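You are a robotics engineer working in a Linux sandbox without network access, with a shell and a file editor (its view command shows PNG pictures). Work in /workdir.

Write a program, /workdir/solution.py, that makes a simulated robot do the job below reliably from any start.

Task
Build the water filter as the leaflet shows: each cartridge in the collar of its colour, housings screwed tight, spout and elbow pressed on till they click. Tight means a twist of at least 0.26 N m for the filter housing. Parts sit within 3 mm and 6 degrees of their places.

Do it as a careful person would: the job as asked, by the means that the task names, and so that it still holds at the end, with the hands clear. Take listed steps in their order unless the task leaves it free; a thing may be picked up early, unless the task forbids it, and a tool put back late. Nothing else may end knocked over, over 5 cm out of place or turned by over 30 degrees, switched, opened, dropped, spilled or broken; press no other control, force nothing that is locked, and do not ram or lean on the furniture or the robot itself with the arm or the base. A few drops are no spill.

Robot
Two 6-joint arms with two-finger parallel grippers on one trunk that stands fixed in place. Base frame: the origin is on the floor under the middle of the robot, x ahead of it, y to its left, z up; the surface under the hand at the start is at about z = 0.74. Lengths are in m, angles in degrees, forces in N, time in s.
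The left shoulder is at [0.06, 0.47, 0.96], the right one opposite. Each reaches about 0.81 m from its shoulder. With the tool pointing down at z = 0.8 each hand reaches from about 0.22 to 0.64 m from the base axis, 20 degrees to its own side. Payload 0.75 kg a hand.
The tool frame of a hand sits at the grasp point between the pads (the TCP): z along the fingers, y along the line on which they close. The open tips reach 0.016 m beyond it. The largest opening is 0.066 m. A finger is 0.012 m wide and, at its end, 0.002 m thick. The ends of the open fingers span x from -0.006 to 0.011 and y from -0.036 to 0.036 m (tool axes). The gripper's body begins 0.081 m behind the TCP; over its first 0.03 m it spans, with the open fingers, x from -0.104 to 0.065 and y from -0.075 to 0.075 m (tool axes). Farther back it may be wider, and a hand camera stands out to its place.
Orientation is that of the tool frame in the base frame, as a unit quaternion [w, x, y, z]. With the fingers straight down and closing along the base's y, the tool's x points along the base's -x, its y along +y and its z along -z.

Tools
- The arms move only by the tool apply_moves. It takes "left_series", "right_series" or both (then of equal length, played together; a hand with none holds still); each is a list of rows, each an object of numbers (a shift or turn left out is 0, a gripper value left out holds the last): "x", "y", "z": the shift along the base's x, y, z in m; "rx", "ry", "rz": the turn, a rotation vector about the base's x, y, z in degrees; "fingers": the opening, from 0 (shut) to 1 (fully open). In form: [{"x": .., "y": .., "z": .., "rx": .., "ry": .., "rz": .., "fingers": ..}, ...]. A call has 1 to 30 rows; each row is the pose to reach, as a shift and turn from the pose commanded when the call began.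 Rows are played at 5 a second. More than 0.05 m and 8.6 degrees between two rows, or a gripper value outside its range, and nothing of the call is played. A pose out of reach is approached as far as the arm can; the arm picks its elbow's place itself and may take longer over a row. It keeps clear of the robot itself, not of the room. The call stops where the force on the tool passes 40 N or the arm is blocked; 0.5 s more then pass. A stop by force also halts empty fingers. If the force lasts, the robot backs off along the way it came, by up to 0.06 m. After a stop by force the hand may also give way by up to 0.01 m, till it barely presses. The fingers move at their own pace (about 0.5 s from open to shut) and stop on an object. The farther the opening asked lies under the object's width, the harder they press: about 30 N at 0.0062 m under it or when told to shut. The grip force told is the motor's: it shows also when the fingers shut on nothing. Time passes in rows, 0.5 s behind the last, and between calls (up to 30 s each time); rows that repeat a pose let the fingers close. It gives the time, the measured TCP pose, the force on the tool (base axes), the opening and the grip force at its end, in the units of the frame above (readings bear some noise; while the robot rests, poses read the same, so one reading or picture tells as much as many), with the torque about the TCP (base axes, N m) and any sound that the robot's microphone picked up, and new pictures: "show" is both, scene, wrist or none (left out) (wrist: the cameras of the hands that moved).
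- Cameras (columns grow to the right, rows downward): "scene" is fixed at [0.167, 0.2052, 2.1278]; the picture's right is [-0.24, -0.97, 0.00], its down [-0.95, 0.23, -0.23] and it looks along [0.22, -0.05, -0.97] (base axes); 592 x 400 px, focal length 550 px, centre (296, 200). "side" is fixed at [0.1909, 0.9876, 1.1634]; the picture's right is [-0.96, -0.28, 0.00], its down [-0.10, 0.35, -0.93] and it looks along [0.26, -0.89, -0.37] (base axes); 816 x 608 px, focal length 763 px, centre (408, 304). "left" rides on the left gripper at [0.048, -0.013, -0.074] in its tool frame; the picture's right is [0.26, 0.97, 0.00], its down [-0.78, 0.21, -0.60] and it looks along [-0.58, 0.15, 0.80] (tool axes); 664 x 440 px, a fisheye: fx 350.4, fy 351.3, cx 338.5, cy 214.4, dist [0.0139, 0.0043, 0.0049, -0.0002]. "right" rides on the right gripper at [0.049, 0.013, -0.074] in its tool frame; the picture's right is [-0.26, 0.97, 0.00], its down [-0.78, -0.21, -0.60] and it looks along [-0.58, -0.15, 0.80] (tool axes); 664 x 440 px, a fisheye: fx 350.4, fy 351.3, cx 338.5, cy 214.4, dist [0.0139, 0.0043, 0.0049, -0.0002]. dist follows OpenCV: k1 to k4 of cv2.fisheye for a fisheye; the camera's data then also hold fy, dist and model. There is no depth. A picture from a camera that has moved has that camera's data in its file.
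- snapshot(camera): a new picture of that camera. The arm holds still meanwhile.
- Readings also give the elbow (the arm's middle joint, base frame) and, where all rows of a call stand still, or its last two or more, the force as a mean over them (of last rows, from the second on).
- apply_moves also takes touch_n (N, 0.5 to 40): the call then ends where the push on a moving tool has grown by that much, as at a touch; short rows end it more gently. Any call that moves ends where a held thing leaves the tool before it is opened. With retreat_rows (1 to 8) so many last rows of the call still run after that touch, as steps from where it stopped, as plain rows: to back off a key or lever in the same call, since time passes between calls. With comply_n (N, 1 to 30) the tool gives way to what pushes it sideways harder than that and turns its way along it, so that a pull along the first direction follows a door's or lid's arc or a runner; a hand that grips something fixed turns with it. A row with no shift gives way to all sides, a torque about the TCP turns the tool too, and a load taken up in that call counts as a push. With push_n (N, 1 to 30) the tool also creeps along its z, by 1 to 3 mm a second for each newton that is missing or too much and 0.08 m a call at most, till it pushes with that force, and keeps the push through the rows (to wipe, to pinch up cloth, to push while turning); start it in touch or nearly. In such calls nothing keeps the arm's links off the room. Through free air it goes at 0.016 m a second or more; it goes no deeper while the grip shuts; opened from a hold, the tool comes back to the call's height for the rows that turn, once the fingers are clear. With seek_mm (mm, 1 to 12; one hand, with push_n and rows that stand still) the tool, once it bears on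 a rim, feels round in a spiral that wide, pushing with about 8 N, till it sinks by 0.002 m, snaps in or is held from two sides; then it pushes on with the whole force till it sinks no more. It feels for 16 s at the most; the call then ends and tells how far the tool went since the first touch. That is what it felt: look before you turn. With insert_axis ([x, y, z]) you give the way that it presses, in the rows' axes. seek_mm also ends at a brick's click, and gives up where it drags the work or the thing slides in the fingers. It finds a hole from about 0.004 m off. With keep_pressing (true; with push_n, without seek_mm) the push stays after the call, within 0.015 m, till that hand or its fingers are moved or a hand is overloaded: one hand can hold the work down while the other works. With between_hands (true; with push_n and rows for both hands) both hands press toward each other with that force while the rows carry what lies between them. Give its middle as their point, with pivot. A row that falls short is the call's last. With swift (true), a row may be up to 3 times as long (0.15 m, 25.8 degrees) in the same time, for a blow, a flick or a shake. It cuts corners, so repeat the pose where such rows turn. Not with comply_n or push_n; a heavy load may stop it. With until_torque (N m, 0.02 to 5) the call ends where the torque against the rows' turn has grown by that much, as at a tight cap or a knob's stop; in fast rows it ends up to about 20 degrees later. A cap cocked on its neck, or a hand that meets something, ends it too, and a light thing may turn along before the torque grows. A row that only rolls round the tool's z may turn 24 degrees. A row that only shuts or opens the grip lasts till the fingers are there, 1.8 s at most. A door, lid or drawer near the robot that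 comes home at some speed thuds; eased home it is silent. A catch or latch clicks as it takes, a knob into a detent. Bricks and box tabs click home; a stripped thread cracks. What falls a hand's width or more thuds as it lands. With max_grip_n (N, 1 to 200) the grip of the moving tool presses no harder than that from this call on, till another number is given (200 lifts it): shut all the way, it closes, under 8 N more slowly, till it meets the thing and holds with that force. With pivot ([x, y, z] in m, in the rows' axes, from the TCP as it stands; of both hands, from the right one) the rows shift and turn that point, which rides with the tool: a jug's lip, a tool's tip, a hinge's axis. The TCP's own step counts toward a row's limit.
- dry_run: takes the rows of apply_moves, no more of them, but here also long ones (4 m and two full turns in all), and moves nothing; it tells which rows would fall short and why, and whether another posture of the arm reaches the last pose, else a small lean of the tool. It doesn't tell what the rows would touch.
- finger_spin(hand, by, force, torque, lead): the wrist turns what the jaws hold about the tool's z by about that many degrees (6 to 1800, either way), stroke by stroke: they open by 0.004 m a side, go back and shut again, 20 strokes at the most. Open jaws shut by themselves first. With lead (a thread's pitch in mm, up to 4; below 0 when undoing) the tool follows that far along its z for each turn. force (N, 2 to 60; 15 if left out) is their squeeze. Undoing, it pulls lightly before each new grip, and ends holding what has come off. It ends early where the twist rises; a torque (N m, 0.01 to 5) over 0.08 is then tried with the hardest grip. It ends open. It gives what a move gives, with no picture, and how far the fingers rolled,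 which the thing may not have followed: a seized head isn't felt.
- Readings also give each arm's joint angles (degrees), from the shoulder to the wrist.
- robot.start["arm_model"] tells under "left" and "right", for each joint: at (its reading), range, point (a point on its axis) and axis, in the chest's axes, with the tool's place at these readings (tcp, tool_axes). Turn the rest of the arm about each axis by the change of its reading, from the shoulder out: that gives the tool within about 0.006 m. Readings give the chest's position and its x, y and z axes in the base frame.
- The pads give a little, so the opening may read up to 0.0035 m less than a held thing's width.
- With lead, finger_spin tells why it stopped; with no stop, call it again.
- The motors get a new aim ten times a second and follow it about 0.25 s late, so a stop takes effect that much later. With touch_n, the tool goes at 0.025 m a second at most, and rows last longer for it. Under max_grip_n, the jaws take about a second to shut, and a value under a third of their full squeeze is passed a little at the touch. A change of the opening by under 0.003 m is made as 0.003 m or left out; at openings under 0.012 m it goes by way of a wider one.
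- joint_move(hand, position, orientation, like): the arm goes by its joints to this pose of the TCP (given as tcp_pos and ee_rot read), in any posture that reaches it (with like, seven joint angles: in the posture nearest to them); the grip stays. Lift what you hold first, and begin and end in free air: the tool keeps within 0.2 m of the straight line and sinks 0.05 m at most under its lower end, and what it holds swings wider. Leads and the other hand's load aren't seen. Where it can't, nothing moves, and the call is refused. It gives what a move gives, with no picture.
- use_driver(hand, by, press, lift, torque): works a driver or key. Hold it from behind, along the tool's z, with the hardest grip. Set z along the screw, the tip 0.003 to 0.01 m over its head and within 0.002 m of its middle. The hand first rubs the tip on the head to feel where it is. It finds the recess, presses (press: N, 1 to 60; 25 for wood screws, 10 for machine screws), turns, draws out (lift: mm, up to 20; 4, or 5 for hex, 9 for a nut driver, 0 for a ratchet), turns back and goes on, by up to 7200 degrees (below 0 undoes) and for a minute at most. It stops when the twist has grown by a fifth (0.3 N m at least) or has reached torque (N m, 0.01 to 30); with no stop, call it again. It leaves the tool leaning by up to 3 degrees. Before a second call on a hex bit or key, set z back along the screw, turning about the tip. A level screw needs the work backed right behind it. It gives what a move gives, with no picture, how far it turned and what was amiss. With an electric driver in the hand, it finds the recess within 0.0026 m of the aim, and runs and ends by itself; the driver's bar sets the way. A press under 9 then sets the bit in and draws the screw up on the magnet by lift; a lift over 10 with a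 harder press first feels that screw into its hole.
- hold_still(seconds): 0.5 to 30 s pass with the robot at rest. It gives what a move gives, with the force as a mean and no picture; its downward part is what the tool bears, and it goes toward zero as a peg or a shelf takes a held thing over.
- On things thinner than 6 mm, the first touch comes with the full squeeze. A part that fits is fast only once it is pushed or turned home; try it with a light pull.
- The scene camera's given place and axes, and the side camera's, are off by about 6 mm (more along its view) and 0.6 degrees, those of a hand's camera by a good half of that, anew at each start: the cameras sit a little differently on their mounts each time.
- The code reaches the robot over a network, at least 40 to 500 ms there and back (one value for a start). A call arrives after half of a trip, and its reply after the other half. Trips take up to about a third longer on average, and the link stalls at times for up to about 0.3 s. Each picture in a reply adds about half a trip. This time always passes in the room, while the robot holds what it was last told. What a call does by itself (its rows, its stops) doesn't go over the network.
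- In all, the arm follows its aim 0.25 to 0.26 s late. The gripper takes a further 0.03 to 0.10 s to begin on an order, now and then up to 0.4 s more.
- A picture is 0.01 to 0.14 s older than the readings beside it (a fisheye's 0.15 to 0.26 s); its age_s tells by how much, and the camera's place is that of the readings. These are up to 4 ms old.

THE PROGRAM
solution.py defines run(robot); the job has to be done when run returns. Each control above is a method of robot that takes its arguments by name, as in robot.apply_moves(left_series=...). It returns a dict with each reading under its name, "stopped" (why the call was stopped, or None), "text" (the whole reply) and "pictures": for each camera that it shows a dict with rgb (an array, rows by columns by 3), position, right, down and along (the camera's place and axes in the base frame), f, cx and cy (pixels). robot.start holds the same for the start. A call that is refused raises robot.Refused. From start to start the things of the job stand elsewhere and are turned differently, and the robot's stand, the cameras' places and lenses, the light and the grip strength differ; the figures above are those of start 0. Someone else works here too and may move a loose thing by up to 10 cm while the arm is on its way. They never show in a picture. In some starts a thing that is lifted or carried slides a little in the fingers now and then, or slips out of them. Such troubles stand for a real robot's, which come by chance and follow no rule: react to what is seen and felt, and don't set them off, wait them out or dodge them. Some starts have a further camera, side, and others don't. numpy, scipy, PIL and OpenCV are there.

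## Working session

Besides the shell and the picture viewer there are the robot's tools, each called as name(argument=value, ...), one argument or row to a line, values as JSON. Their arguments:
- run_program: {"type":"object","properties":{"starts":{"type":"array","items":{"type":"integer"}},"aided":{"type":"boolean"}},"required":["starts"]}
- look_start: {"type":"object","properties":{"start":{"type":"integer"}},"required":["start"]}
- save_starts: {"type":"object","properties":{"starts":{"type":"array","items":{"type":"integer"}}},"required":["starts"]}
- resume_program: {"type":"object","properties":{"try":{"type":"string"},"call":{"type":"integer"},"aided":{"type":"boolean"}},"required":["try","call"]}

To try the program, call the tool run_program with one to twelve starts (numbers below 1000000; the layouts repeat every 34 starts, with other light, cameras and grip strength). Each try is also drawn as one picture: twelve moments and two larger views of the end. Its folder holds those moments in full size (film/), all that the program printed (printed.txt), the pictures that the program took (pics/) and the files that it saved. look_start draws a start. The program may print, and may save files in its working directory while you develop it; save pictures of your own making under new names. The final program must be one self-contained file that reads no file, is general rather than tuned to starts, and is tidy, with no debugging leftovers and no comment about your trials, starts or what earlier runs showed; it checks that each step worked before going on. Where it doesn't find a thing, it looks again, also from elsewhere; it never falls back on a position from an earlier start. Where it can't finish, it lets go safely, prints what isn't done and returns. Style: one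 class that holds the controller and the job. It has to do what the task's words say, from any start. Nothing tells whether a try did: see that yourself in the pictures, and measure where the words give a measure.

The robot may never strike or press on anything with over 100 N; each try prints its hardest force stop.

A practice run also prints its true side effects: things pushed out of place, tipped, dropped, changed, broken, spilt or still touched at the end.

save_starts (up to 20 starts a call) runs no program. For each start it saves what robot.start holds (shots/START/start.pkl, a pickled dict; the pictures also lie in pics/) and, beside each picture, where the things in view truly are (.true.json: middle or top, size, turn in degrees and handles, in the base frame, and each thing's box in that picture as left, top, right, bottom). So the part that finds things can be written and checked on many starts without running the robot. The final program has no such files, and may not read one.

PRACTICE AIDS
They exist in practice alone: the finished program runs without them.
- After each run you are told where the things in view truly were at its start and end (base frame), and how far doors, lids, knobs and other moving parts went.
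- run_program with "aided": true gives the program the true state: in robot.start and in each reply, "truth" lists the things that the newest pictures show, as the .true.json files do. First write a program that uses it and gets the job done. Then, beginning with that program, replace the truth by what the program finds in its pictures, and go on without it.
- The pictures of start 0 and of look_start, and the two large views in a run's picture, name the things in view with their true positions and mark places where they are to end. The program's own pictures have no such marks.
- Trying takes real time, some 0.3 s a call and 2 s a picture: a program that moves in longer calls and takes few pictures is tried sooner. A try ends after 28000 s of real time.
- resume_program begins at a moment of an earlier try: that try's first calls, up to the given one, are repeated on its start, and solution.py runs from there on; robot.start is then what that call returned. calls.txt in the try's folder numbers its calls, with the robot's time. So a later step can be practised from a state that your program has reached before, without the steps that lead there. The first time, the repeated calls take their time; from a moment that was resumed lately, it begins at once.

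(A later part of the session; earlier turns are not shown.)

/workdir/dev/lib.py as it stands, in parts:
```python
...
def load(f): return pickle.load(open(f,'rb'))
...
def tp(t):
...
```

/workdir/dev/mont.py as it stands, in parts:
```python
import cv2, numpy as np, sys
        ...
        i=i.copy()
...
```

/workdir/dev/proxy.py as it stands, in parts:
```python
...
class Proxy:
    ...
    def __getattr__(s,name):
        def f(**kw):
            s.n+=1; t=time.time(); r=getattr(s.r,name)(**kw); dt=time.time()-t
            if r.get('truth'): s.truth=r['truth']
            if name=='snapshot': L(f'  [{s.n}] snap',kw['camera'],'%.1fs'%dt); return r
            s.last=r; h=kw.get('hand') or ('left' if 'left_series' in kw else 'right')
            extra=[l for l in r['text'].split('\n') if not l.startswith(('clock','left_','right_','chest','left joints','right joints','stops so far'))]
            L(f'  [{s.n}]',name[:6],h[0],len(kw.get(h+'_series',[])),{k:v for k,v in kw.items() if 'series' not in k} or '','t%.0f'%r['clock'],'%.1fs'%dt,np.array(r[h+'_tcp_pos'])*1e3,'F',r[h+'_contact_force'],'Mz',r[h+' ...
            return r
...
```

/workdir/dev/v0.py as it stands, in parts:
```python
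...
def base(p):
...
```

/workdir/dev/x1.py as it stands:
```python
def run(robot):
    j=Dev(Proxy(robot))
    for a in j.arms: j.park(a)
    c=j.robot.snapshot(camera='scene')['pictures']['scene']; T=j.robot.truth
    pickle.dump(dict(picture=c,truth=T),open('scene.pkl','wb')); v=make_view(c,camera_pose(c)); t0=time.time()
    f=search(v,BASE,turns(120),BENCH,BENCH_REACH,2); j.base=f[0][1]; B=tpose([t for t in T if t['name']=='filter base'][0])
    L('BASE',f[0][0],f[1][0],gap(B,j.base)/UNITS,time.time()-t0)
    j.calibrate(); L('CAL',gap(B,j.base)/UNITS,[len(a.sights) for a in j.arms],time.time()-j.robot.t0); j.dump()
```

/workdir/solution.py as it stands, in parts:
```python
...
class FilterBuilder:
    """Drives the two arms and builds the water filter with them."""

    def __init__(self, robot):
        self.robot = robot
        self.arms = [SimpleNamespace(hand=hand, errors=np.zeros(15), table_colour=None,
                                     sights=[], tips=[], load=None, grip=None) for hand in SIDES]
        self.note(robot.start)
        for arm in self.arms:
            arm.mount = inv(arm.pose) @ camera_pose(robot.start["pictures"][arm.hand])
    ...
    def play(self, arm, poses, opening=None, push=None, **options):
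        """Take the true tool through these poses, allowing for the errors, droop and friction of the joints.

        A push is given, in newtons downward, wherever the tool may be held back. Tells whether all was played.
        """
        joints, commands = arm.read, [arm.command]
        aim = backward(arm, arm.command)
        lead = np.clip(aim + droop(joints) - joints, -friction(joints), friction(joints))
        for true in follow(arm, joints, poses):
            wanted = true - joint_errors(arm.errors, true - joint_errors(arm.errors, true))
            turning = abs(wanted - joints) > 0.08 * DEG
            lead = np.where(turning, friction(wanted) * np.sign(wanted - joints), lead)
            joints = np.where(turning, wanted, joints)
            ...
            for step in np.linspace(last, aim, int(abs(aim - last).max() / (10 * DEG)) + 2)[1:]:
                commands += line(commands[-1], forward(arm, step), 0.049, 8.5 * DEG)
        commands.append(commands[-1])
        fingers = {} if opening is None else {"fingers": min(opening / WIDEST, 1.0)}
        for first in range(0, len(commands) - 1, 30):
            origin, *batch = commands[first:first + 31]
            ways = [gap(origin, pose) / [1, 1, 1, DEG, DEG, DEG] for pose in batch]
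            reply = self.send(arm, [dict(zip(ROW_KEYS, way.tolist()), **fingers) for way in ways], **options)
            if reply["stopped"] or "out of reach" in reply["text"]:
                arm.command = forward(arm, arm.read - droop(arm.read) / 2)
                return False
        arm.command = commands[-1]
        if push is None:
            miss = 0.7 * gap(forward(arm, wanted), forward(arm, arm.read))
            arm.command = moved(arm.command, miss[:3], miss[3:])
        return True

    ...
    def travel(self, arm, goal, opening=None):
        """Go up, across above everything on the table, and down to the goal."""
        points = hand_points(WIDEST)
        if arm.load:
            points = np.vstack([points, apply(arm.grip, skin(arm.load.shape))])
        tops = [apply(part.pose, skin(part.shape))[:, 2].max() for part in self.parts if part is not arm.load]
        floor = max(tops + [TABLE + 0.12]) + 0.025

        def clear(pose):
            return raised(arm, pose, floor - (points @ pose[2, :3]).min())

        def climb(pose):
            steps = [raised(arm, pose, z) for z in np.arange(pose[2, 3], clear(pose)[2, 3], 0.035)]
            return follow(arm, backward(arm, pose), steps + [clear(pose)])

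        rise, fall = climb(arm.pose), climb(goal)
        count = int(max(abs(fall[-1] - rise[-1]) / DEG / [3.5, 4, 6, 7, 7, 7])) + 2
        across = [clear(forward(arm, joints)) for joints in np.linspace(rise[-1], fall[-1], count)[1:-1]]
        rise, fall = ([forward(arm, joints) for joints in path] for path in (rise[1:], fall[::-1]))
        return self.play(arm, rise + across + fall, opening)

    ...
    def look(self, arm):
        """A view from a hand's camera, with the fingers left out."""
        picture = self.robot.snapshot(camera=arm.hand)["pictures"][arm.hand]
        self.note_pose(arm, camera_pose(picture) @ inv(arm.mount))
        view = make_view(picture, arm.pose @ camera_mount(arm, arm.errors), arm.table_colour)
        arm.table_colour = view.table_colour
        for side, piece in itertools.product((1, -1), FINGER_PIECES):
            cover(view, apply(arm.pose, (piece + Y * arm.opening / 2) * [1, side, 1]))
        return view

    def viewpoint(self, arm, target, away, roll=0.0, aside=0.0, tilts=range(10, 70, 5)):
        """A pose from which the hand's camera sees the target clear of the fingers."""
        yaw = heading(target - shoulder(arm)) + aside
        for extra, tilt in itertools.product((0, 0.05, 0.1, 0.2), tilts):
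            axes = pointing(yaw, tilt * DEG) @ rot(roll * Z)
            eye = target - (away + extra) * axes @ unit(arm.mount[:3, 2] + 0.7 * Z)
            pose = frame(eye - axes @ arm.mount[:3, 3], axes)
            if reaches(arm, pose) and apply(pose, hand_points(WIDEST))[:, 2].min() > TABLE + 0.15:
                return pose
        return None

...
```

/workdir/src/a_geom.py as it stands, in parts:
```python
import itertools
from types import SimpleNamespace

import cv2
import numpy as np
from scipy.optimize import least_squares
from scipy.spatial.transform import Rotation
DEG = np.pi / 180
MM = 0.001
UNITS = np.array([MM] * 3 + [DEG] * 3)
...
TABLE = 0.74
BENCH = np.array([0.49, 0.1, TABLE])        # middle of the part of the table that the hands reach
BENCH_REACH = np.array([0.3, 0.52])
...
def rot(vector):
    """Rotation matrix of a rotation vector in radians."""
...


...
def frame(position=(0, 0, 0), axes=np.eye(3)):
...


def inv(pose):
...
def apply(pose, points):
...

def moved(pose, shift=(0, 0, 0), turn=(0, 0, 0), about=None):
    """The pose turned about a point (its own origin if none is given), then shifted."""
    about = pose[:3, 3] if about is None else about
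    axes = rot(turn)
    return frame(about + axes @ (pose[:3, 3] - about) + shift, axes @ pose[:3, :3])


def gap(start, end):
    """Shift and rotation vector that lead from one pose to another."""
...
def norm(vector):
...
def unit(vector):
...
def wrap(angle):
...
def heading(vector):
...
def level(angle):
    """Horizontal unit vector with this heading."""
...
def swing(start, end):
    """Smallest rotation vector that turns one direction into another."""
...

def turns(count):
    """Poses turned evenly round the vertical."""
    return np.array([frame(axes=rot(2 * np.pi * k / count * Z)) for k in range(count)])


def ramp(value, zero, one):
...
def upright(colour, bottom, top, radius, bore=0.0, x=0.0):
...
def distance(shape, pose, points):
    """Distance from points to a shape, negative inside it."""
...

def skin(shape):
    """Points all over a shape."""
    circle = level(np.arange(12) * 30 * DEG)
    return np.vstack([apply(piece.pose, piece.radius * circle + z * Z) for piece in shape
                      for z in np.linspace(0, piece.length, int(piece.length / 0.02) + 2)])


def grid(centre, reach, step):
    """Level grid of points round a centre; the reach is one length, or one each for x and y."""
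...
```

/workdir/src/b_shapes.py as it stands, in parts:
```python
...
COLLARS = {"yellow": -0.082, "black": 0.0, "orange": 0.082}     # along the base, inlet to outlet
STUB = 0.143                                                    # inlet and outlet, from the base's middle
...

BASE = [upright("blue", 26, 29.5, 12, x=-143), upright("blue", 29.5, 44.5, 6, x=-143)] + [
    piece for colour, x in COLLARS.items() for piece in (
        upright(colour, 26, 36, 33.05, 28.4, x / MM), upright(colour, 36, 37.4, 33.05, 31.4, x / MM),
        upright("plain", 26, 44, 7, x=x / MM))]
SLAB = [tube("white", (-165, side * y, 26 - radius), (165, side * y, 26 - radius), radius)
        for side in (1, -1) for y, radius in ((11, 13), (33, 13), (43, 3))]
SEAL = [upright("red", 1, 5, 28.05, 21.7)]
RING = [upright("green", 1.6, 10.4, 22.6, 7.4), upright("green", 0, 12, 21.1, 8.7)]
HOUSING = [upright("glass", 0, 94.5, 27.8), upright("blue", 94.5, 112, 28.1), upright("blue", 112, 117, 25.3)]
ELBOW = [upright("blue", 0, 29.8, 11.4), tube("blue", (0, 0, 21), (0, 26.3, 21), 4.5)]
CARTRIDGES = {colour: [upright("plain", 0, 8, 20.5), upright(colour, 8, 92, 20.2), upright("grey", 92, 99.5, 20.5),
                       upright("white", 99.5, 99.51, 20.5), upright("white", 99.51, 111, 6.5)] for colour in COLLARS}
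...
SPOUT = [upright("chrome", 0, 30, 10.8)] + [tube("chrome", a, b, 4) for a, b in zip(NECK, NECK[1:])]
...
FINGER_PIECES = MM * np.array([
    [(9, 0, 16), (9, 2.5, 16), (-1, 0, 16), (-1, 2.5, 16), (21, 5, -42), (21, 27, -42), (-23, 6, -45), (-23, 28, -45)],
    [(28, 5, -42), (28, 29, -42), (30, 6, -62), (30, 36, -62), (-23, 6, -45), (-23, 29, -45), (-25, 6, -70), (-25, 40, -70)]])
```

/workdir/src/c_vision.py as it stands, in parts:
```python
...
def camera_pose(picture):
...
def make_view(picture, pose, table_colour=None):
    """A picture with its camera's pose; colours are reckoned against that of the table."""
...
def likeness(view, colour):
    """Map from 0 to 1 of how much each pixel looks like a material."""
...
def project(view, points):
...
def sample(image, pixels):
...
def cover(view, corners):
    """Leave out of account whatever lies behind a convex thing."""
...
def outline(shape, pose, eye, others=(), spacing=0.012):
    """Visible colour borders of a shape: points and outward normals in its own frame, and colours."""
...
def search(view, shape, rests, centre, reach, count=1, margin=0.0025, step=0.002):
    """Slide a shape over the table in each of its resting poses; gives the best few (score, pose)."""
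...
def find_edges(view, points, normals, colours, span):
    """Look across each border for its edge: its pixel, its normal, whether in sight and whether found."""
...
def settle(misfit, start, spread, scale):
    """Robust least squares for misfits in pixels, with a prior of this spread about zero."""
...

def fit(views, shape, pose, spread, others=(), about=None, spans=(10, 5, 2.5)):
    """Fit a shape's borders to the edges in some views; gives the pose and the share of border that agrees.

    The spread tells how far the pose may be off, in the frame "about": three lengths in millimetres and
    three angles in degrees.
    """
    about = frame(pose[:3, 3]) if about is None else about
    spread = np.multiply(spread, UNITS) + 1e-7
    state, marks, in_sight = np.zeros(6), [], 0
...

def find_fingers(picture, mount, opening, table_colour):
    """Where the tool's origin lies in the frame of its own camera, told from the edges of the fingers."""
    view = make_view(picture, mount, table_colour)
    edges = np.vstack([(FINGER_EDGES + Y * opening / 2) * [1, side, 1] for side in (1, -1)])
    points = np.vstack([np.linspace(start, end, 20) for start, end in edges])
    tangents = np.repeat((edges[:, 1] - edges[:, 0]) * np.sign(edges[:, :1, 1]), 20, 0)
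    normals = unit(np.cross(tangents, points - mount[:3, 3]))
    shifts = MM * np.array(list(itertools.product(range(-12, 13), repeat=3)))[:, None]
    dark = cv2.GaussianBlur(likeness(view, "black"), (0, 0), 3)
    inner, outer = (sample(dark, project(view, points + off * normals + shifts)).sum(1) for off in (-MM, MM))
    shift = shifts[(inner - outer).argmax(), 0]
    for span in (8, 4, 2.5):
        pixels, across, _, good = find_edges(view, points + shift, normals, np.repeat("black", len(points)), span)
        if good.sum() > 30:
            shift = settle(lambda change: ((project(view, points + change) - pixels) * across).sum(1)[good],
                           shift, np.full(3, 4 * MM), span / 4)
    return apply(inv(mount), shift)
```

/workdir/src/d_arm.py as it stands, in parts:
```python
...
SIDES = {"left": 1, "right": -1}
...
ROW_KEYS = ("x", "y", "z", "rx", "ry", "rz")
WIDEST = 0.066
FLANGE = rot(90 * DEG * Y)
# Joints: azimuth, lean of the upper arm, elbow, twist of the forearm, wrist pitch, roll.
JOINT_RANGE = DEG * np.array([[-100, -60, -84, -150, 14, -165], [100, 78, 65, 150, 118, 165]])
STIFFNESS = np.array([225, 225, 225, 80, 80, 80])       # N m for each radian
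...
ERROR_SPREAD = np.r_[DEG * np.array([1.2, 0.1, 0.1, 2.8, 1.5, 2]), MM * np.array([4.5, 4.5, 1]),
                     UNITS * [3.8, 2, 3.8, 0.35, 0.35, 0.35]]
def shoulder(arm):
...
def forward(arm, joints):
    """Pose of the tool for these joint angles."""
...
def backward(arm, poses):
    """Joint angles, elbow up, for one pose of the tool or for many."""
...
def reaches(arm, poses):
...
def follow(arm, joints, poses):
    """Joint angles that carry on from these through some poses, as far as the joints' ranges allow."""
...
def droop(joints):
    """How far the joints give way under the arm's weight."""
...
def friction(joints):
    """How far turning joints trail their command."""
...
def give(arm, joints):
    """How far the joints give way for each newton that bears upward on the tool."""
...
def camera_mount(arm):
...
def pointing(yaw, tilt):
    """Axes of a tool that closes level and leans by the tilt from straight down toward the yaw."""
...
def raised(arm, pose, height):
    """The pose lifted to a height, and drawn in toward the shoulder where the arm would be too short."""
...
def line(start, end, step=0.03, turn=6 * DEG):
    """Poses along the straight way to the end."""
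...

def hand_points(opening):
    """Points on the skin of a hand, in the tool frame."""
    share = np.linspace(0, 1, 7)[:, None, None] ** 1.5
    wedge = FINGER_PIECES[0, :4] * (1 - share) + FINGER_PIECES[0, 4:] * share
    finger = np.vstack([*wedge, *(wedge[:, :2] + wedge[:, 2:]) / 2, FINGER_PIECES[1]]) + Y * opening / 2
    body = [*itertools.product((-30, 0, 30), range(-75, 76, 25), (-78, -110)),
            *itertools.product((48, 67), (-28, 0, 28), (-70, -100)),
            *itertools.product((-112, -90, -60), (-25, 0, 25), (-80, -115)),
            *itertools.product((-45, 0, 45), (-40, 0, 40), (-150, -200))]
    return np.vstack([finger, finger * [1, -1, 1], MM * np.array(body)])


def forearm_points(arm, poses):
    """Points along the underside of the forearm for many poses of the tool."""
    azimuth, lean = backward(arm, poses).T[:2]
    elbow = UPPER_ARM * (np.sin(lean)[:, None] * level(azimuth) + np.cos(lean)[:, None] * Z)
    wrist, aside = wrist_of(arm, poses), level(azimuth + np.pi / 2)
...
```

View /workdir/dev/a.png

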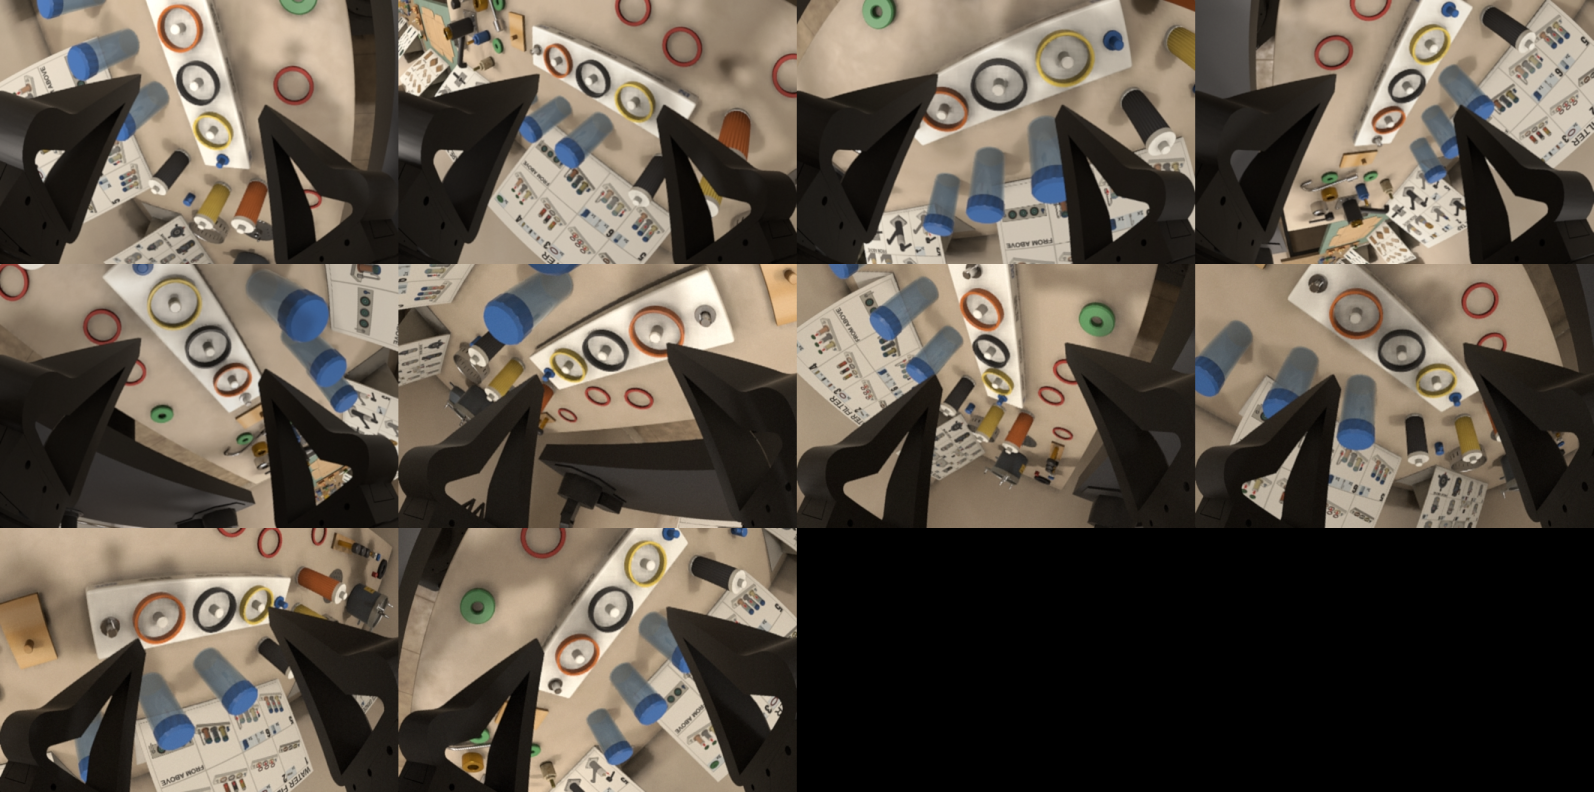

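```bash
cd /workdir && mkdir -p old && cp -r src old/src_ctx1 && python3 - <<'E'
import re
s=open('src/d_arm.py').read()
a=s.index('def hand_points'); b=s.index('def forearm_points')
s=s[:a]+'''def finger_points(opening, along=7, across=3):
    """Points on the inner and outer faces of both fingers, in the tool frame."""
    share = np.linspace(0, 1, along)[:, None, None] ** 1.5
    wedge = FINGER_PIECES[0, :4] * (1 - share) + FINGER_PIECES[0, 4:] * share
    finger = np.linspace(wedge[:, :2], wedge[:, 2:], across).reshape(-1, 3)
    finger = np.vstack([finger, FINGER_PIECES[1]]) + Y * opening / 2
    return np.vstack([finger, finger * [1, -1, 1]])


'''+s[b:]
s=s.replace('''FLANGE = rot(90 * DEG * Y)
''','''FLANGE = rot(90 * DEG * Y)
BACKED = frame(-0.05 * Z)                               # where a hand waits and looks before it takes hold
''')
open('src/d_arm.py','w').write(s)
s=open('src/b_shapes.py').read()
s=s.replace('''BASE = [upright("blue", 26, 29.5, 12, x=-143), upright("blue", 29.5, 44.5, 6, x=-143)] + [
''','''BASE = [upright(colour, *size, x=x / MM) for colour, x in (("blue", -STUB), ("plain", STUB))
        for size in ((26, 29.5, 12), (29.5, 44.5, 6))] + [
''')
s+='''PAD = MM * np.array([4, 0, 9])                                  # where the fingers bear on a part
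HAND_BODY = MM * np.array([*itertools.product((-30, 0, 30), range(-75, 76, 25), (-78, -110)),
                           *itertools.product((48, 67), (-28, 0, 28), (-70, -100)),
                           *itertools.product((-112, -90, -60), (-25, 0, 25), (-80, -115)),
                           *itertools.product((-45, 0, 45), (-40, 0, 40), (-150, -200))])
'''
open('src/b_shapes.py','w').write(s)
s=open('src/a_geom.py').read()
s=s.replace('''def moved(''','''def apply_each(poses, points):
    return points @ poses[:, :3, :3].transpose(0, 2, 1) + poses[:, None, :3, 3]


def moved(''')
s=s.replace('''def turns(count):
    """Poses turned evenly round the vertical."""
    return np.array([frame(axes=rot(2 * np.pi * k / count * Z)) for k in range(count)])
''','''def spins(angles):
    """Poses turned by these angles round the vertical."""
    return np.array([frame(axes=rot(angle * Z)) for angle in angles])


def turns(count):
    return spins(np.arange(count) * 2 * np.pi / count)
''')
open('src/a_geom.py','w').write(s)
E
cat > src/dd_parts.py <<'E'


# ---------------------------------------------------------------- the leaflet

TURNS = turns(24)
STUB_YAWS = np.arange(-30, 211, 15) * DEG       # in which a fitting on its stub points clear of the housings
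PITCH = 0.0025
ROOM = np.array([grid(BENCH + 0.12 * X + z * Z, (0.29, 0.7), 0.01) for z in np.arange(0.015, 0.26, 0.01)])


def holds(points, tilts, yaws=(0,)):
    """Poses of the tool in a part's frame, with the pads at these points and the tips above the part's foot."""
    poses = []
    for point, tilt, yaw in itertools.product(points, sorted({*tilts, *np.negative(tilts)}), yaws):
        axes = pointing(yaw * DEG, tilt * DEG)
        pose = frame(np.multiply(point, MM) - axes @ PAD, axes)
        poses.append(moved(pose, max(0.4 * MM - apply(pose, FINGER_PIECES[0])[:, 2].min(), 0) * Z))
    return poses


def make_part(name, shape, slot, heights, grips, width, opening, slack, squeeze=200):
    """All that is known of a part beforehand; lengths are given in millimetres.

    The heights are those of its foot where it first meets the filter, where it is let go and where it ends.
    The slack is the angle, in degrees, by which it may turn as it is gripped.
    """
    entry, release, seat = np.multiply(heights, MM)
    middle = (skin(shape).min(0) + skin(shape).max(0)) / 2
    fitting = abs(slot) == STUB
    standing = [] if shape is SPOUT else list(turns(24 if fitting else 1))
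    lying = [turn @ frame(skin(shape)[:, 0].max() * Z, rot(face * 90 * DEG * Y)) @ frame(-middle)
             for face in (1, -1)[:1 + fitting] for turn in turns(24 if standing else 72) if middle[2] > 0.01]
    fingers = finger_points((width + 4) * MM, 25, 9)
    grips = [grip for grip in grips if distance(shape, inv(grip), fingers).min() > 0
             and distance(shape, inv(grip), HAND_BODY).min() > 0.012]
    return SimpleNamespace(
        name=name, shape=shape, slot=slot, entry=entry, release=release, seat=seat, middle=middle, fitting=fitting,
        holds=np.array(grips), width=width * MM, opening=opening * MM, slack=slack, squeeze=squeeze,
        rests=standing or lying, any_rests=standing + lying, turns=turns(1) if fitting else TURNS,
        pose=None, lost=True, mounted=False, done=False)


def leaflet():
    """The parts of each step, in the leaflet's order."""
    slots, flat, steep = COLLARS.values(), (0, 12, 24, 32, 39), (0, 12, 24, 35, 45, 55, 65, 75)
    spout_holds = (holds([(0, 0, 44), (0, 0, 62), (0, 0, 80)], (52, 62, 75, 90), (-20, 0, 20, 160, 180, 200))
                   + holds([(0, 0, 105)], (45,), range(0, 360, 20))
                   + holds([(0, -3, 138)], (0, 15, 30, 45), (90, 270)))
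    return [
        [make_part("seal", SEAL, slot, (39.5, 39.5, 26), holds([(0, 24.9, 0), (0, -24.9, 0)], flat), 5, 24, 6)
         for slot in slots],
        [make_part(colour + " cartridge", CARTRIDGES[colour], slot, (44, 26, 26), holds([(0, 0, 90)], steep), 40, 62, 2)
         for colour, slot in COLLARS.items()],
        [make_part("centring ring", RING, slot, (137, 126, 126), holds([(0, 0, 6)], flat), 45, 60, 5, squeeze=15)
         for slot in slots],
        [make_part("housing", HOUSING, slot, (138, 37, 32), holds([(0, 0, 107)], steep), 55, 66, 0.5)
         for slot in slots],
        [make_part("spout", SPOUT, STUB, (45, 31, 30), spout_holds, 8, 28, 4),
         make_part("elbow", ELBOW, -STUB, (45, 31, 30),
                   holds([(0, 0, 20)], (0, 20, 35, 43, 50), range(6, 360, 12)), 22, 38, 4)]]
E
cat > src/e_ctrl.py <<'E'


# ---------------------------------------------------------------- controller and job

class FilterBuilder:
    """Drives the two arms and builds the water filter with them."""

    def __init__(self, robot):
        self.robot = robot
        self.arms = [SimpleNamespace(hand=hand, errors=np.zeros(15), table_colour=None,
                                     sights=[], tips=[], load=None, hold=None) for hand in SIDES]
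        self.clicked = False
        self.note(robot.start)
        for arm in self.arms:
            arm.mount = inv(arm.pose) @ camera_pose(robot.start["pictures"][arm.hand])
            arm.aim = arm.read - droop(arm.read)
        self.active = self.arms[0]
        self.steps = leaflet()
        self.parts = sum(self.steps, [])
        self.base = self.scene = self.scene_pose = self.danger = self.bounds = None
        self.views = []

    # ------------------------------------------------------------ moving

    def note(self, reply):
        for arm in self.arms:
            axes = Rotation.from_quat(np.roll(reply[arm.hand + "_ee_rot"], -1)).as_matrix()
            self.note_pose(arm, frame(reply[arm.hand + "_tcp_pos"], axes))
            arm.opening, arm.twist = reply[arm.hand + "_grip_width"], reply[arm.hand + "_moment"][2]
        for sound in re.findall("snap|click|pop", str(reply.get("heard"))):
            self.clicked = sound != "pop"
        return reply

    def note_pose(self, arm, pose):
        arm.read = backward(arm, moved(pose, arm.errors[6:9]))
        arm.pose = forward(arm, arm.read + arm.errors[:6])

    def send(self, arm, rows, **options):
        return self.note(self.robot.apply_moves(**{arm.hand + "_series": rows}, **options))

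    def play(self, arm, poses, opening=None, push=None, **options):
        """Take the true tool through these poses, allowing for the errors, droop and friction of the joints.

        A push is given, in newtons downward, wherever the tool may be held back. Tells whether all was played.
        """
        joints, aim, commands = arm.read, arm.aim, [forward(arm, arm.aim)]
        lead = np.clip(aim + droop(joints) - joints, -friction(joints), friction(joints))
        for wanted in np.array(follow(arm, joints, poses)) - arm.errors[:6]:
            turning = abs(wanted - joints) > 0.08 * DEG
            lead = np.where(turning, friction(wanted) * np.sign(wanted - joints), lead)
            joints = np.where(turning, wanted, joints)
            last, aim = aim, wanted + lead - droop(wanted) - (push or 0) * give(arm, wanted)
            for step in np.linspace(last, aim, int(abs(aim - last).max() / (10 * DEG)) + 2)[1:]:
                commands += line(commands[-1], forward(arm, step), 0.049, 8.5 * DEG)
        commands.append(commands[-1])
        fingers = {} if opening is None else {"fingers": min(opening / WIDEST, 1.0)}
        for first in range(0, len(commands) - 1, 30):
            origin, *batch = commands[first:first + 31]
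            ways = [gap(origin, pose) / [1, 1, 1, DEG, DEG, DEG] for pose in batch]
            reply = self.send(arm, [dict(zip(ROW_KEYS, way.tolist()), **fingers) for way in ways], **options)
            if reply["stopped"] or "out of reach" in reply["text"]:
                arm.aim = arm.read - droop(arm.read) / 2
                return False
        arm.aim = aim + (0.7 * (arm.read - wanted) if push is None else 0)
        return True

    def go(self, arm, goal, onward):
        """Come to rest at a pose with every joint turning the way that leads on in this direction."""
        joints = backward(arm, goal)
        senses = np.where(backward(arm, moved(goal, 0.01 * onward)) - joints < -1e-3, -1, 1)
        before = forward(arm, joints - 0.6 * DEG * senses)
        for _ in range(3):
            self.play(arm, line(arm.pose, before, 0.02) + [before, goal])
            if norm(gap(arm.pose, goal)[:3] * [1, 1, 0.6]) < MM:
                break

    def fly(self, arm, goal, opening=None):
        """Go up, across above everything on the table, and down to the goal."""
        points = np.vstack([finger_points(WIDEST), HAND_BODY])
        if arm.load:
            points = np.vstack([points, apply(inv(arm.hold), skin(arm.load.shape))])
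        tops = [apply(pose, skin(shape))[:, 2].max() for shape, pose in self.things(arm.load)]
        floor = max(tops + [TABLE + 0.12]) + 0.025

        def clear(pose):
            return raised(arm, pose, floor - (points @ pose[2, :3]).min())

        def climb(pose):
            steps = [raised(arm, pose, z) for z in np.arange(pose[2, 3], clear(pose)[2, 3], 0.035)]
            return follow(arm, backward(arm, pose), steps + [clear(pose)])

        rise, fall = climb(arm.pose), climb(goal)
        count = int(max(abs(fall[-1] - rise[-1]) / DEG / [3.5, 4, 6, 7, 7, 7])) + 2
        across = [clear(forward(arm, joints)) for joints in np.linspace(rise[-1], fall[-1], count)[1:-1]]
        rise, fall = ([forward(arm, joints) for joints in path] for path in (rise[1:], fall[::-1]))
        return self.play(arm, rise + across + fall, opening)

    def park(self, arm):
        yaw = SIDES[arm.hand] * 50 * DEG
        spot = frame(shoulder(arm) + 0.3 * level(yaw) + 0.12 * Z, pointing(yaw, 0))
        if not any(norm(gap(arm.pose, spot)[:3]) < 0.04 or self.fly(arm, spot) for _ in range(3)):
            raise RuntimeError(f"the {arm.hand} arm can't be parked")

    def travel(self, arm, goal, opening=None):
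        """Bring a hand to a pose, with the other one out of its way."""
        self.active = arm
        self.park(self.arms[arm is self.arms[0]])
        for _ in range(2):
            arrived = self.fly(arm, goal, opening)
            self.check_load(arm)
            if arrived:
                return
        raise RuntimeError(f"the {arm.hand} arm was stopped on its way")

    def set_fingers(self, arm, opening, squeeze=200):
        self.send(arm, [{"fingers": min(opening / WIDEST, 1.0)}], max_grip_n=squeeze)

    def check_load(self, arm):
        part = arm.load
        if part and arm.opening < max(part.width - 0.008, 0.002):
            part.pose, part.lost, part.mounted, arm.load = arm.pose @ inv(arm.hold), True, False, None
            raise RuntimeError(f"the {part.name} isn't in the fingers")

    # ------------------------------------------------------------ looking

    def things(self, but=None):
        """Shape and pose of everything whose place is known."""
        known = [(part.shape, part.pose) for part in self.parts if not part.lost and part is not but]
        return known if self.base is None else known + [(BASE + SLAB, self.base)]

    def screens(self, view, point, but):
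        """The things that may hide from a view what is near a point."""
        eye = view.pose[:3, 3]
        return [(shape, pose) for shape, pose in self.things(but)
                if distance(shape, pose, np.linspace(eye, point, 20)).min() < 0.05]

    def look(self, arm):
        """A view from a hand's camera, with the fingers left out."""
        picture = self.robot.snapshot(camera=arm.hand)["pictures"][arm.hand]
        self.note_pose(arm, camera_pose(picture) @ inv(arm.mount))
        view = make_view(picture, arm.pose @ camera_mount(arm), arm.table_colour)
        arm.table_colour = view.table_colour
        for side, piece in itertools.product((1, -1), FINGER_PIECES):
            cover(view, apply(arm.pose, (piece + Y * arm.opening / 2) * [1, side, 1]))
        return view

    def viewpoint(self, arm, target, away, roll=0.0, aside=0.0, least_tilt=10):
        """A pose from which the hand's camera sees the target clear of the fingers."""
        yaw = heading(target - shoulder(arm)) + aside
        for extra, tilt in itertools.product((0, 0.05, 0.1, 0.2, 0.3), range(least_tilt, 70, 5)):
            axes = pointing(yaw, tilt * DEG) @ rot(roll * Z)
            eye = target - (away + extra) * axes @ unit(arm.mount[:3, 2] + 0.7 * Z)
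            pose = frame(eye - axes @ arm.mount[:3, 3], axes)
            if reaches(arm, pose) and apply(pose, [PAD, *HAND_BODY])[:, 2].min() > TABLE + 0.17:
                return pose
        raise RuntimeError(f"the {arm.hand} camera can't be brought to bear")

    def inspect(self, target, away=0.27):
        """A close view of a place, from the nearer hand."""
        arm = min(self.arms, key=lambda arm: norm(target - shoulder(arm)) - 0.12 * (arm is self.active))
        self.travel(arm, self.viewpoint(arm, target, away), WIDEST)
        self.views.append(self.look(arm))
        return self.views[-1]

    def overview(self):
        """The overhead view with both arms parked, and with all known things left out."""
        if self.scene is None:
            for arm in self.arms:
                self.park(arm)
            self.scene = self.robot.snapshot(camera="scene")["pictures"]["scene"]
        view = make_view(self.scene, camera_pose(self.scene) if self.scene_pose is None else self.scene_pose)
        for shape, pose in self.things():
            for piece in shape:
                cover(view, apply(pose, skin([piece], spacing=1)))
        return view

    def find_base(self):
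        """Find the base, and learn from it the errors of the arms and of the overhead camera."""
        overview = self.overview()
        for target in (None, BENCH + 0.15 * Y, BENCH - 0.25 * Y):
            view = overview if target is None else self.inspect(target, 0.4)
            (_, self.base), = search(view, BASE + SLAB, turns(120), BENCH, BENCH_REACH, margin=0.004, step=0.0025)
            if self.calibrate():
                rests = frame(axes=self.base[:3, :3]) @ spins(np.arange(-2, 2.1, 0.5) * DEG)
                (_, seen), = search(overview, BASE + SLAB, rests, self.base[:3, 3], 0.04, margin=0.004)
                self.scene_pose = moved(overview.pose, gap(seen, self.base)[:3])
                return
        raise RuntimeError("the base can't be found")

    def calibrate(self):
        """Look at the base with each arm in several postures; tells whether both saw enough of it."""
        for arm in self.arms:
            arm.sights = []
        for arm in self.arms[::-1]:
            for roll, aside, tilt in ((-75, 25, 25), (-70, -30, 35), (0, 0, 5), (70, 30, 30), (75, -20, 15)):
                self.travel(arm, self.viewpoint(arm, self.base[:3, 3], 0.27, roll * DEG, aside * DEG, tilt))
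                view = self.look(arm)
                rests = frame(axes=self.base[:3, :3]) @ spins(np.arange(-9, 10, 3) * DEG)
                (_, pose), = search(view, BASE, rests, self.base[:3, 3], 0.06)
                pose, support = fit(view, BASE, pose, [10, 10, 10, 4, 4, 4], spans=(12, 8, 4, 2.5))
                if support > 0.6:
                    arm.sights.append((arm.read, inv(pose) @ view.pose, view))
                    if len(arm.tips) < 3:
                        arm.tips.append(find_fingers(view.picture, arm.mount, arm.opening, arm.table_colour))
                    self.solve_errors()
        self.views = [view for arm in self.arms for _, _, view in arm.sights]
        return all(len(arm.sights) >= 3 for arm in self.arms)

    def solve_errors(self):
        """Fit the errors of both arms and the place of the base to all sightings."""
        first = self.base

        def misfit(state):
            self.base, terms = moved(first, [*state[30:32] * 0.01, 0], state[32] * DEG * Z), [state]
            for arm, errors in zip(self.arms, state[:30].reshape(2, 15) * ERROR_SPREAD):
                arm.errors = errors
                arm.pose, mount = forward(arm, arm.read + errors[:6]), camera_mount(arm)
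                for read, eye, view in arm.sights:
                    view.pose = forward(arm, read + errors[:6]) @ mount
                    terms.append(gap(view.pose, self.base @ eye) / UNITS / np.repeat([0.6, 0.15], 3))
                if arm.tips:
                    terms += [apply(mount, np.median(arm.tips, 0)) / (0.4 * MM)] * 4
            return np.concatenate(terms)

        start = np.concatenate([arm.errors / ERROR_SPREAD for arm in self.arms] + [np.zeros(3)])
        misfit(least_squares(misfit, start, loss="soft_l1", ftol=1e-5).x)

    def match(self, view, part, pose, spread):
        """Fit a part to a view; the spread is that of its place, its height, its tilt and its yaw."""
        middle = apply(pose, part.middle)
        spread = np.repeat(spread, [2, 1, 2, 1])
        spans = (5, 5, 2.5) if part.shape is SPOUT else (10, 5, 2.5)
        return fit(view, part.shape, pose, spread, self.screens(view, middle, part), frame(middle), spans)

    def recognise(self, view, part, rests, centre, reach):
        """Search a view for a part near a place on the table, and note its pose if it is there."""
        margin, spread = (0.005, (5, 4, 4, 5)) if part.shape is SPOUT else (0.0025, (3, 1.5, 0.4, 5))
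        for score, pose in search(view, part.shape, rests, centre, reach, 2, margin):
            pose, support = self.match(view, part, pose, spread)
            points = apply(pose, skin(part.shape))
            overlap = max((distance(*thing, points) < 0.003).mean() for thing in self.things(part))
            if score > 0.15 and support > 0.55 and overlap < 0.4:
                part.pose, part.lost = pose, False
                return True
        return False

    def leads(self, part):
        """Views in which to look for a part, each with a place and how far round it to look."""
        def below(pose):
            return np.append(apply(pose, part.middle)[:2], TABLE)

        if part.pose is not None:
            part.rests, self.scene, self.views = part.any_rests, None, []
            yield self.inspect(below(part.pose)), below(part.pose), 0.11
        found = search(self.overview(), part.shape, part.rests, BENCH, BENCH_REACH, 3, margin=0.004, step=0.0025)
        for _, pose in found:
            points = apply(pose, skin(part.shape))
            near = sorted(self.views, key=lambda view: norm(view.pose[:3, 3] - below(pose)))
            near = [view for view in near if norm(view.pose[:3, 3] - below(pose)) < 0.38
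                    and sample(view.open, project(view, points)).mean() > 0.95]
            for view in near[:2] or [self.inspect(below(pose))]:
                yield view, below(pose), 0.02
        for _, pose in found:
            yield self.inspect(below(pose), 0.32), below(pose), 0.04
        for spot in grid(BENCH, (0.1, 0.4), 0.19).reshape(-1, 3):
            yield self.inspect(spot, 0.32), spot, 0.11

    def find(self, part):
        if not any(self.recognise(view, part, part.rests, centre, reach) for view, centre, reach in self.leads(part)):
            raise RuntimeError(f"a {part.name} can't be found")

    def survey(self):
        """Find all parts, and map the room taken by other things: what no camera sees bare table through."""
        for step in (0, 2, 3, 1, 4):
            for part in self.steps[step][::-1]:
                self.find(part)
        places = [part.pose[:2, 3] for part in self.parts if part.shape is not SPOUT]
        self.bounds = np.min(places, 0) - 0.025, np.max(places, 0) + 0.025
        view = self.overview()
        taken = sample(view.open * (1 - likeness(view, "table")), project(view, ROOM)) > 0.5
        for view in self.views:
            taken &= sample(view.open * likeness(view, "table"), project(view, ROOM)) < 0.99
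        chance = taken * np.exp((TABLE - ROOM[..., 2]) / 0.07)
        self.danger = np.pad(0.6 * maximum_filter(chance, 3) + 0.4 * maximum_filter(chance, 5), 1)

    def check_base(self, view, arm):
        """Bring the base's pose, and that of all on it, into line with a view."""
        screens = self.things(arm.load)[:-1] + ([(arm.load.shape, arm.pose @ inv(arm.hold))] if arm.load else [])
        screens = [(shape, pose) for shape, pose in screens if distance(SLAB, self.base, pose[:3, 3]) < 0.15]
        pose = frame([*self.base[:2, 3], TABLE], rot(heading(self.base[:3, 0]) * Z))
        pose, support = fit(view, BASE, pose, [2, 2, 1, 0.2, 0.2, 0.5], screens)
        if support < 0.5:
            (_, pose), = search(view, BASE, turns(90), np.append(self.base[:2, 3], TABLE), 0.11)
            pose, support = fit(view, BASE, pose, [4, 4, 1, 0.2, 0.2, 3], screens)
            support -= 0.2
        if support >= 0.5:
            for part in self.parts:
                if part.mounted:
                    part.pose = pose @ inv(self.base) @ part.pose
            self.base = pose

    def check_hold(self, arm):
        """See how a part lies in the fingers, and where the base is."""
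        view, part = self.look(arm), arm.load
        spans = (5, 5, 2.5) if part.shape is SPOUT else (16, 8, 4, 2.5)
        pose, support = fit(view, part.shape, arm.pose @ inv(arm.hold), [2, 1, 2] + [part.slack] * 3,
                            about=arm.pose @ frame(PAD), spans=spans)
        if support > 0.4:
            arm.hold = inv(pose) @ arm.pose
        self.check_base(view, arm)
        return view

    # ------------------------------------------------------------ planning

    def crowding(self, points, but, least, plenty):
        """For each set of points, how badly it comes near anything; infinite if nearer than the least room."""
        cells = np.round((points - ROOM[0, 0, 0]) / 0.01).astype(int)[..., [2, 0, 1]] + 1
        cells = np.clip(cells, 0, np.subtract(self.danger.shape, 1))
        cost = 8 * self.danger[tuple(np.moveaxis(cells, -1, 0))].max(-1)
        for shape, pose in self.things(but):
            corners = apply(pose, skin(shape))
            near = ((points > corners.min(0) - plenty) & (points < corners.max(0) + plenty)).all(-1)
            room = np.full(near.shape, plenty)
            room[near] = distance(shape, pose, points[near])
            cost += np.where(room.min(-1) < least, np.inf, 3 * ramp(room.min(-1), plenty, least) ** 2)
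        return cost

    def costs(self, part, poses, grips, rise=0.02):
        """How awkward it is to hold a part in these poses, by arm, hold and pose; infinite where it can't be."""
        tools = (poses @ grips[:, None]).reshape(-1, 4, 4)
        headroom = (tools[:, 2, :3] @ HAND_BODY.T).min(1) + tools[:, 2, 3] - TABLE
        table = np.full((2, len(tools)), np.inf)
        for arm, row in zip(self.arms, table):
            able = headroom > 0.008
            for stops in (tools, tools @ BACKED, frame(rise * Z) @ tools):
                able[able] = able.any() and reaches(arm, stops[able])
            if able.any():
                joints = backward(arm, tools[able])
                body = apply_each(tools[able], np.vstack([HAND_BODY, apply(BACKED, HAND_BODY[::2])]))
                body = np.hstack([body, forearm_points(arm, tools[able])])
                row[able] = (self.crowding(apply_each(tools[able], finger_points(part.opening)), part, 0.001, 0.009)
                             + self.crowding(body, part, 0.005, 0.025) + ramp(headroom[able], 0.02, 0.008)
                             + 3 * (1 + tools[able, 2, 2]) + joints ** 2 @ [0, 0, 0, 0.2, 0, 0.04])
        return table.reshape(2, len(grips), len(poses))

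    def pick_costs(self, part):
        return self.costs(part, part.pose @ part.turns, part.holds)

    def goals(self, part):
        """The poses in the base's frame in which a part may be let go."""
        return frame([part.slot, 0, part.release]) @ (spins(STUB_YAWS) if part.fitting else TURNS)

    def goal_costs(self, part, grips):
        costs = self.costs(part, self.base @ self.goals(part), grips, part.entry - part.release + 0.015)
        return costs + (0.3 * abs(STUB_YAWS) if part.fitting else 0)

    def free_spot(self, part, grips, here, there):
        """The best pose to lay a part down in: its cost, the pose, and the cost of each arm and hold for it.

        "here" and "there" give, by arm and hold, the cost of taking it now and of mounting it afterwards.
        """
        rests = np.array(part.rests[::6]) if part.shape is SPOUT else TURNS[::2]
        best = np.inf, None, None
        for spot in grid(BENCH, BENCH_REACH, 0.04).reshape(-1, 3):
            points = apply_each(frame(spot) @ rests, skin(part.shape))
            inside = ((points[..., :2] > self.bounds[0]) & (points[..., :2] < self.bounds[1])).all((1, 2))
            if not inside.any() or distance(part.shape, part.pose, spot) < 0.04:
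                continue
            crowding = np.where(inside, self.crowding(points, part, 0.01, 0.04), np.inf)
            if crowding.min() + here.min() + there.min() >= best[0]:
                continue
            poses, crowding = frame(spot) @ rests[crowding < np.inf], crowding[crowding < np.inf]
            lying = self.costs(part, poses, part.holds)
            first = here[..., None] + (lying if grips is part.holds else self.costs(part, poses, grips))
            second = (there[..., None] + lying).min((0, 1)).clip(max=50)
            total = crowding + first.min((0, 1)) + (second if part.fitting else second.min())
            if total.min() < best[0]:
                best = total.min(), poses[total.argmin()], first[..., total.argmin()]
        return best

    def choose(self, parts):
        """Share the places out among equal parts in the easiest way; gives the part to begin with."""
        if len(parts) == 1 or parts[0].fitting:
            return parts[0]
        picks = np.array([self.pick_costs(part).min(2) for part in parts])
        goals = np.array([self.goal_costs(part, part.holds).min(2) for part in parts])
        table = picks[:, None] + goals + [[0.7 * (arm is not self.active)] for arm in self.arms]
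        table = np.minimum(table.min((2, 3)), picks.min((1, 2))[:, None].clip(max=50) + goals.min((1, 2)) + RELAY)
        rows = columns = np.arange(len(parts))
        if parts[0].name == parts[1].name:
            rows, columns = linear_sum_assignment(table.clip(max=99))
            for part, slot in zip(parts, [parts[column].slot for column in columns]):
                part.slot = slot
        return parts[table[rows, columns].argmin()]

    def best_stroke(self, part, angle):
        """The arm and hold that turn a mounted part farthest toward an angle, and how far that is."""
        angles = np.linspace(0, angle, int(abs(angle) / (15 * DEG)) + 2)
        poses, grips = part.pose @ spins(angles), (part.turns[:, None] @ part.holds).reshape(-1, 4, 4)
        grips = grips[grips[:, 2, 2] < -0.55]
        costs = self.costs(part, poses, grips)
        for arm, table in zip(self.arms, costs):
            joints = backward(arm, (poses @ grips[:, None]).reshape(-1, 4, 4)).reshape(*table.shape, 6)
            table[:, 1:][abs(np.diff(joints, axis=1)).max(2) > 40 * DEG] = np.inf
        costs = np.maximum.accumulate(costs, 2)[..., 1:] + 0.6 * np.ceil(angle / angles[1:])
        if costs.min() == np.inf:
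            raise RuntimeError(f"no hand can turn the {part.name}")
        side, grip, last = np.unravel_index(costs.argmin(), costs.shape)
        return self.arms[side], grips[grip], (last + 1) / (len(angles) - 1)

    # ------------------------------------------------------------ handling

    def take(self, arm, part, hold):
        """Look at a part from close by and grip it."""
        planned = part.pose @ hold
        self.travel(arm, planned @ BACKED, WIDEST if part.fitting else part.opening)
        view = self.look(arm)
        if part.mounted:
            self.check_mounted(view, arm, part)
        else:
            centre = np.append(apply(part.pose, part.middle)[:2], TABLE)
            part.lost = True
            if not self.recognise(view, part, [moved(part.pose, -centre)], centre, 0.012):
                raise RuntimeError(f"the {part.name} isn't where it was")
        tool = part.pose @ hold
        if norm(gap(planned, tool) / UNITS) > 12:
            raise RuntimeError(f"the {part.name} has shifted")
        if part.fitting:
            self.set_fingers(arm, part.opening)
        self.go(arm, tool, tool[:3, 2])
        self.set_fingers(arm, 0, part.squeeze)
        held = inv(part.pose) @ arm.pose
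        arm.load, arm.hold = part, held @ frame(apply(inv(held) @ hold, PAD)[1] * Y)
        if not max(part.width - 0.004, 0.002) < arm.opening < part.width + 0.004:
            self.let_go(arm)
            raise RuntimeError(f"the fingers didn't close on the {part.name}")

    def let_go(self, arm):
        """Open the fingers and back away."""
        part = arm.load
        part.pose, arm.load = arm.pose @ inv(arm.hold), None
        self.set_fingers(arm, part.opening)
        self.play(arm, line(arm.pose, arm.pose @ BACKED, 0.015))

    def pick(self, part, picks, totals):
        side, grip = np.unravel_index(totals.argmin(), totals.shape)
        self.take(self.arms[side], part, part.turns[picks[side, grip].argmin()] @ part.holds[grip])
        return self.arms[side]

    def lay_down(self, arm, pose):
        part = arm.load
        self.travel(arm, moved(pose, 0.02 * Z) @ arm.hold)
        self.check_hold(arm)
        self.play(arm, line(arm.pose, moved(pose, 0.008 * Z) @ arm.hold, 0.008))
        self.play(arm, line(arm.pose, moved(pose, -MM * Z) @ arm.hold, 0.003), push=0)
        self.let_go(arm)
        part.pose = pose

    def fetch(self, part, aside=False):
        """Take a part up to mount it; or else, or if it is only to be put aside, lay it down in a better place."""
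        picks = self.pick_costs(part)
        here, there = picks.min(2), self.goal_costs(part, part.holds).min(2)
        direct = np.inf if aside else (here + there).min()
        if not direct < here.min() + there.min() + RELAY:
            cost, pose, totals = self.free_spot(part, part.holds, here, there.clip(max=50))
            if cost + RELAY < direct:
                return self.lay_down(self.pick(part, picks, totals), pose)
        if direct == np.inf:
            raise RuntimeError(f"no hand can get at the {part.name}")
        return self.pick(part, picks, here + there)

    def in_the_way(self, part):
        """A loose part that lies on this one or leaves no room to grip it."""
        loose = [other for other in self.parts if other is not part and not other.mounted]
        above = np.vstack([apply(part.pose, skin(part.shape)) + z * Z for z in (0.006, 0.012, 0.02, 0.03)])
        room = [distance(other.shape, other.pose, above).min() for other in loose]
        if loose and (min(room) < 0.003 or self.pick_costs(part).min() == np.inf):
            return loose[np.argmin(room)]
        return None

    def insert(self, arm):
        """Lower the held part into its place, feeling for the way in, and let go of it there."""
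        part, side = arm.load, arm is self.arms[1]
        goal = None

        def tool(height, offset=0):
            return moved(self.base @ goal, (height - part.release) * Z + offset) @ arm.hold

        for offset in MM * np.array([0 * X, 0 * X, *(2 * level(np.arange(6) * 150 * DEG))]):
            if goal is None or norm(gap(arm.pose, tool(part.entry))[:2]) > 0.02:
                costs = self.goal_costs(part, arm.hold[None])[int(side), 0]
                if costs.min() == np.inf:
                    break
                goal = self.goals(part)[costs.argmin()]
                self.travel(arm, tool(part.entry + 0.015))
            else:
                self.play(arm, line(arm.pose, moved(arm.pose, gap(arm.pose, tool(part.entry + 0.012))[2] * Z), 0.01))
            self.check_load(arm)
            self.check_hold(arm)
            if norm(gap(arm.pose, tool(part.entry))[:2]) > 0.02:
                continue
            if part.shape is SEAL:
                self.go(arm, tool(part.release), -Z)
                return self.let_go(arm)
            self.go(arm, tool(part.entry + 0.004, offset), -Z)
            for height, step in ((part.entry - 0.008, 0.003), (part.release - 0.001, 0.008)):
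                self.play(arm, line(arm.pose, tool(height, offset), step), push=0)
                self.check_load(arm)
                if gap(tool(height), arm.pose)[2] > 0.004:
                    break
            else:
                return self.let_go(arm)
        raise RuntimeError(f"the {part.name} didn't go in")

    def check_mounted(self, view, arm, part):
        """Make sure from a view that a part stands in its place; gives its foot's height over its seat."""
        self.check_base(view, arm)
        seat = self.base @ frame([part.slot, 0, part.seat], rot(heading((inv(self.base) @ part.pose)[:3, 0]) * Z))
        start = moved(seat, np.clip(part.pose[2, 3] - seat[2, 3], 0, 0.005) * (part.shape is HOUSING) * Z)
        part.pose, support = self.match(view, part, start, (2, 2, min(part.slack, 3), 6 * part.fitting))
        off = apply(inv(seat) @ part.pose, part.middle) - part.middle
        tilt = norm(swing(Z, part.pose[:3, 2]))
        part.mounted = (support > 0.45 and norm(off[:2]) < 0.003 + 0.06 * part.middle[2] * part.fitting
                        and off[2] < 0.0025 + 0.005 * (part.shape is HOUSING) and tilt < 5 * DEG)
        if not part.mounted:
            part.lost = support <= 0.45
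            raise RuntimeError(f"the {part.name} isn't in its place")
        return off[2]

    def screw(self, part):
        """Turn a housing stroke by stroke until the twist shows that it is tight."""
        arm, hold, share = self.best_stroke(part, -STROKE)
        self.take(arm, part, hold)
        collar = self.base @ frame([part.slot, 0, 0])
        collar = frame([*collar[:2, 3], part.pose[2, 3]], rot(heading(part.pose[:3, 0]) * Z))
        turned, angle, twists = 0.0, 0.0, None

        def tools(start, end, step, lift=0.0):
            angles = np.linspace(start, end, int(abs(end - start) / step) + 2)[1:]
            return [collar @ frame((lift - min((turned + a) / (2 * np.pi), 2) * PITCH) * Z, rot(-a * Z)) @ hold
                    for a in angles]

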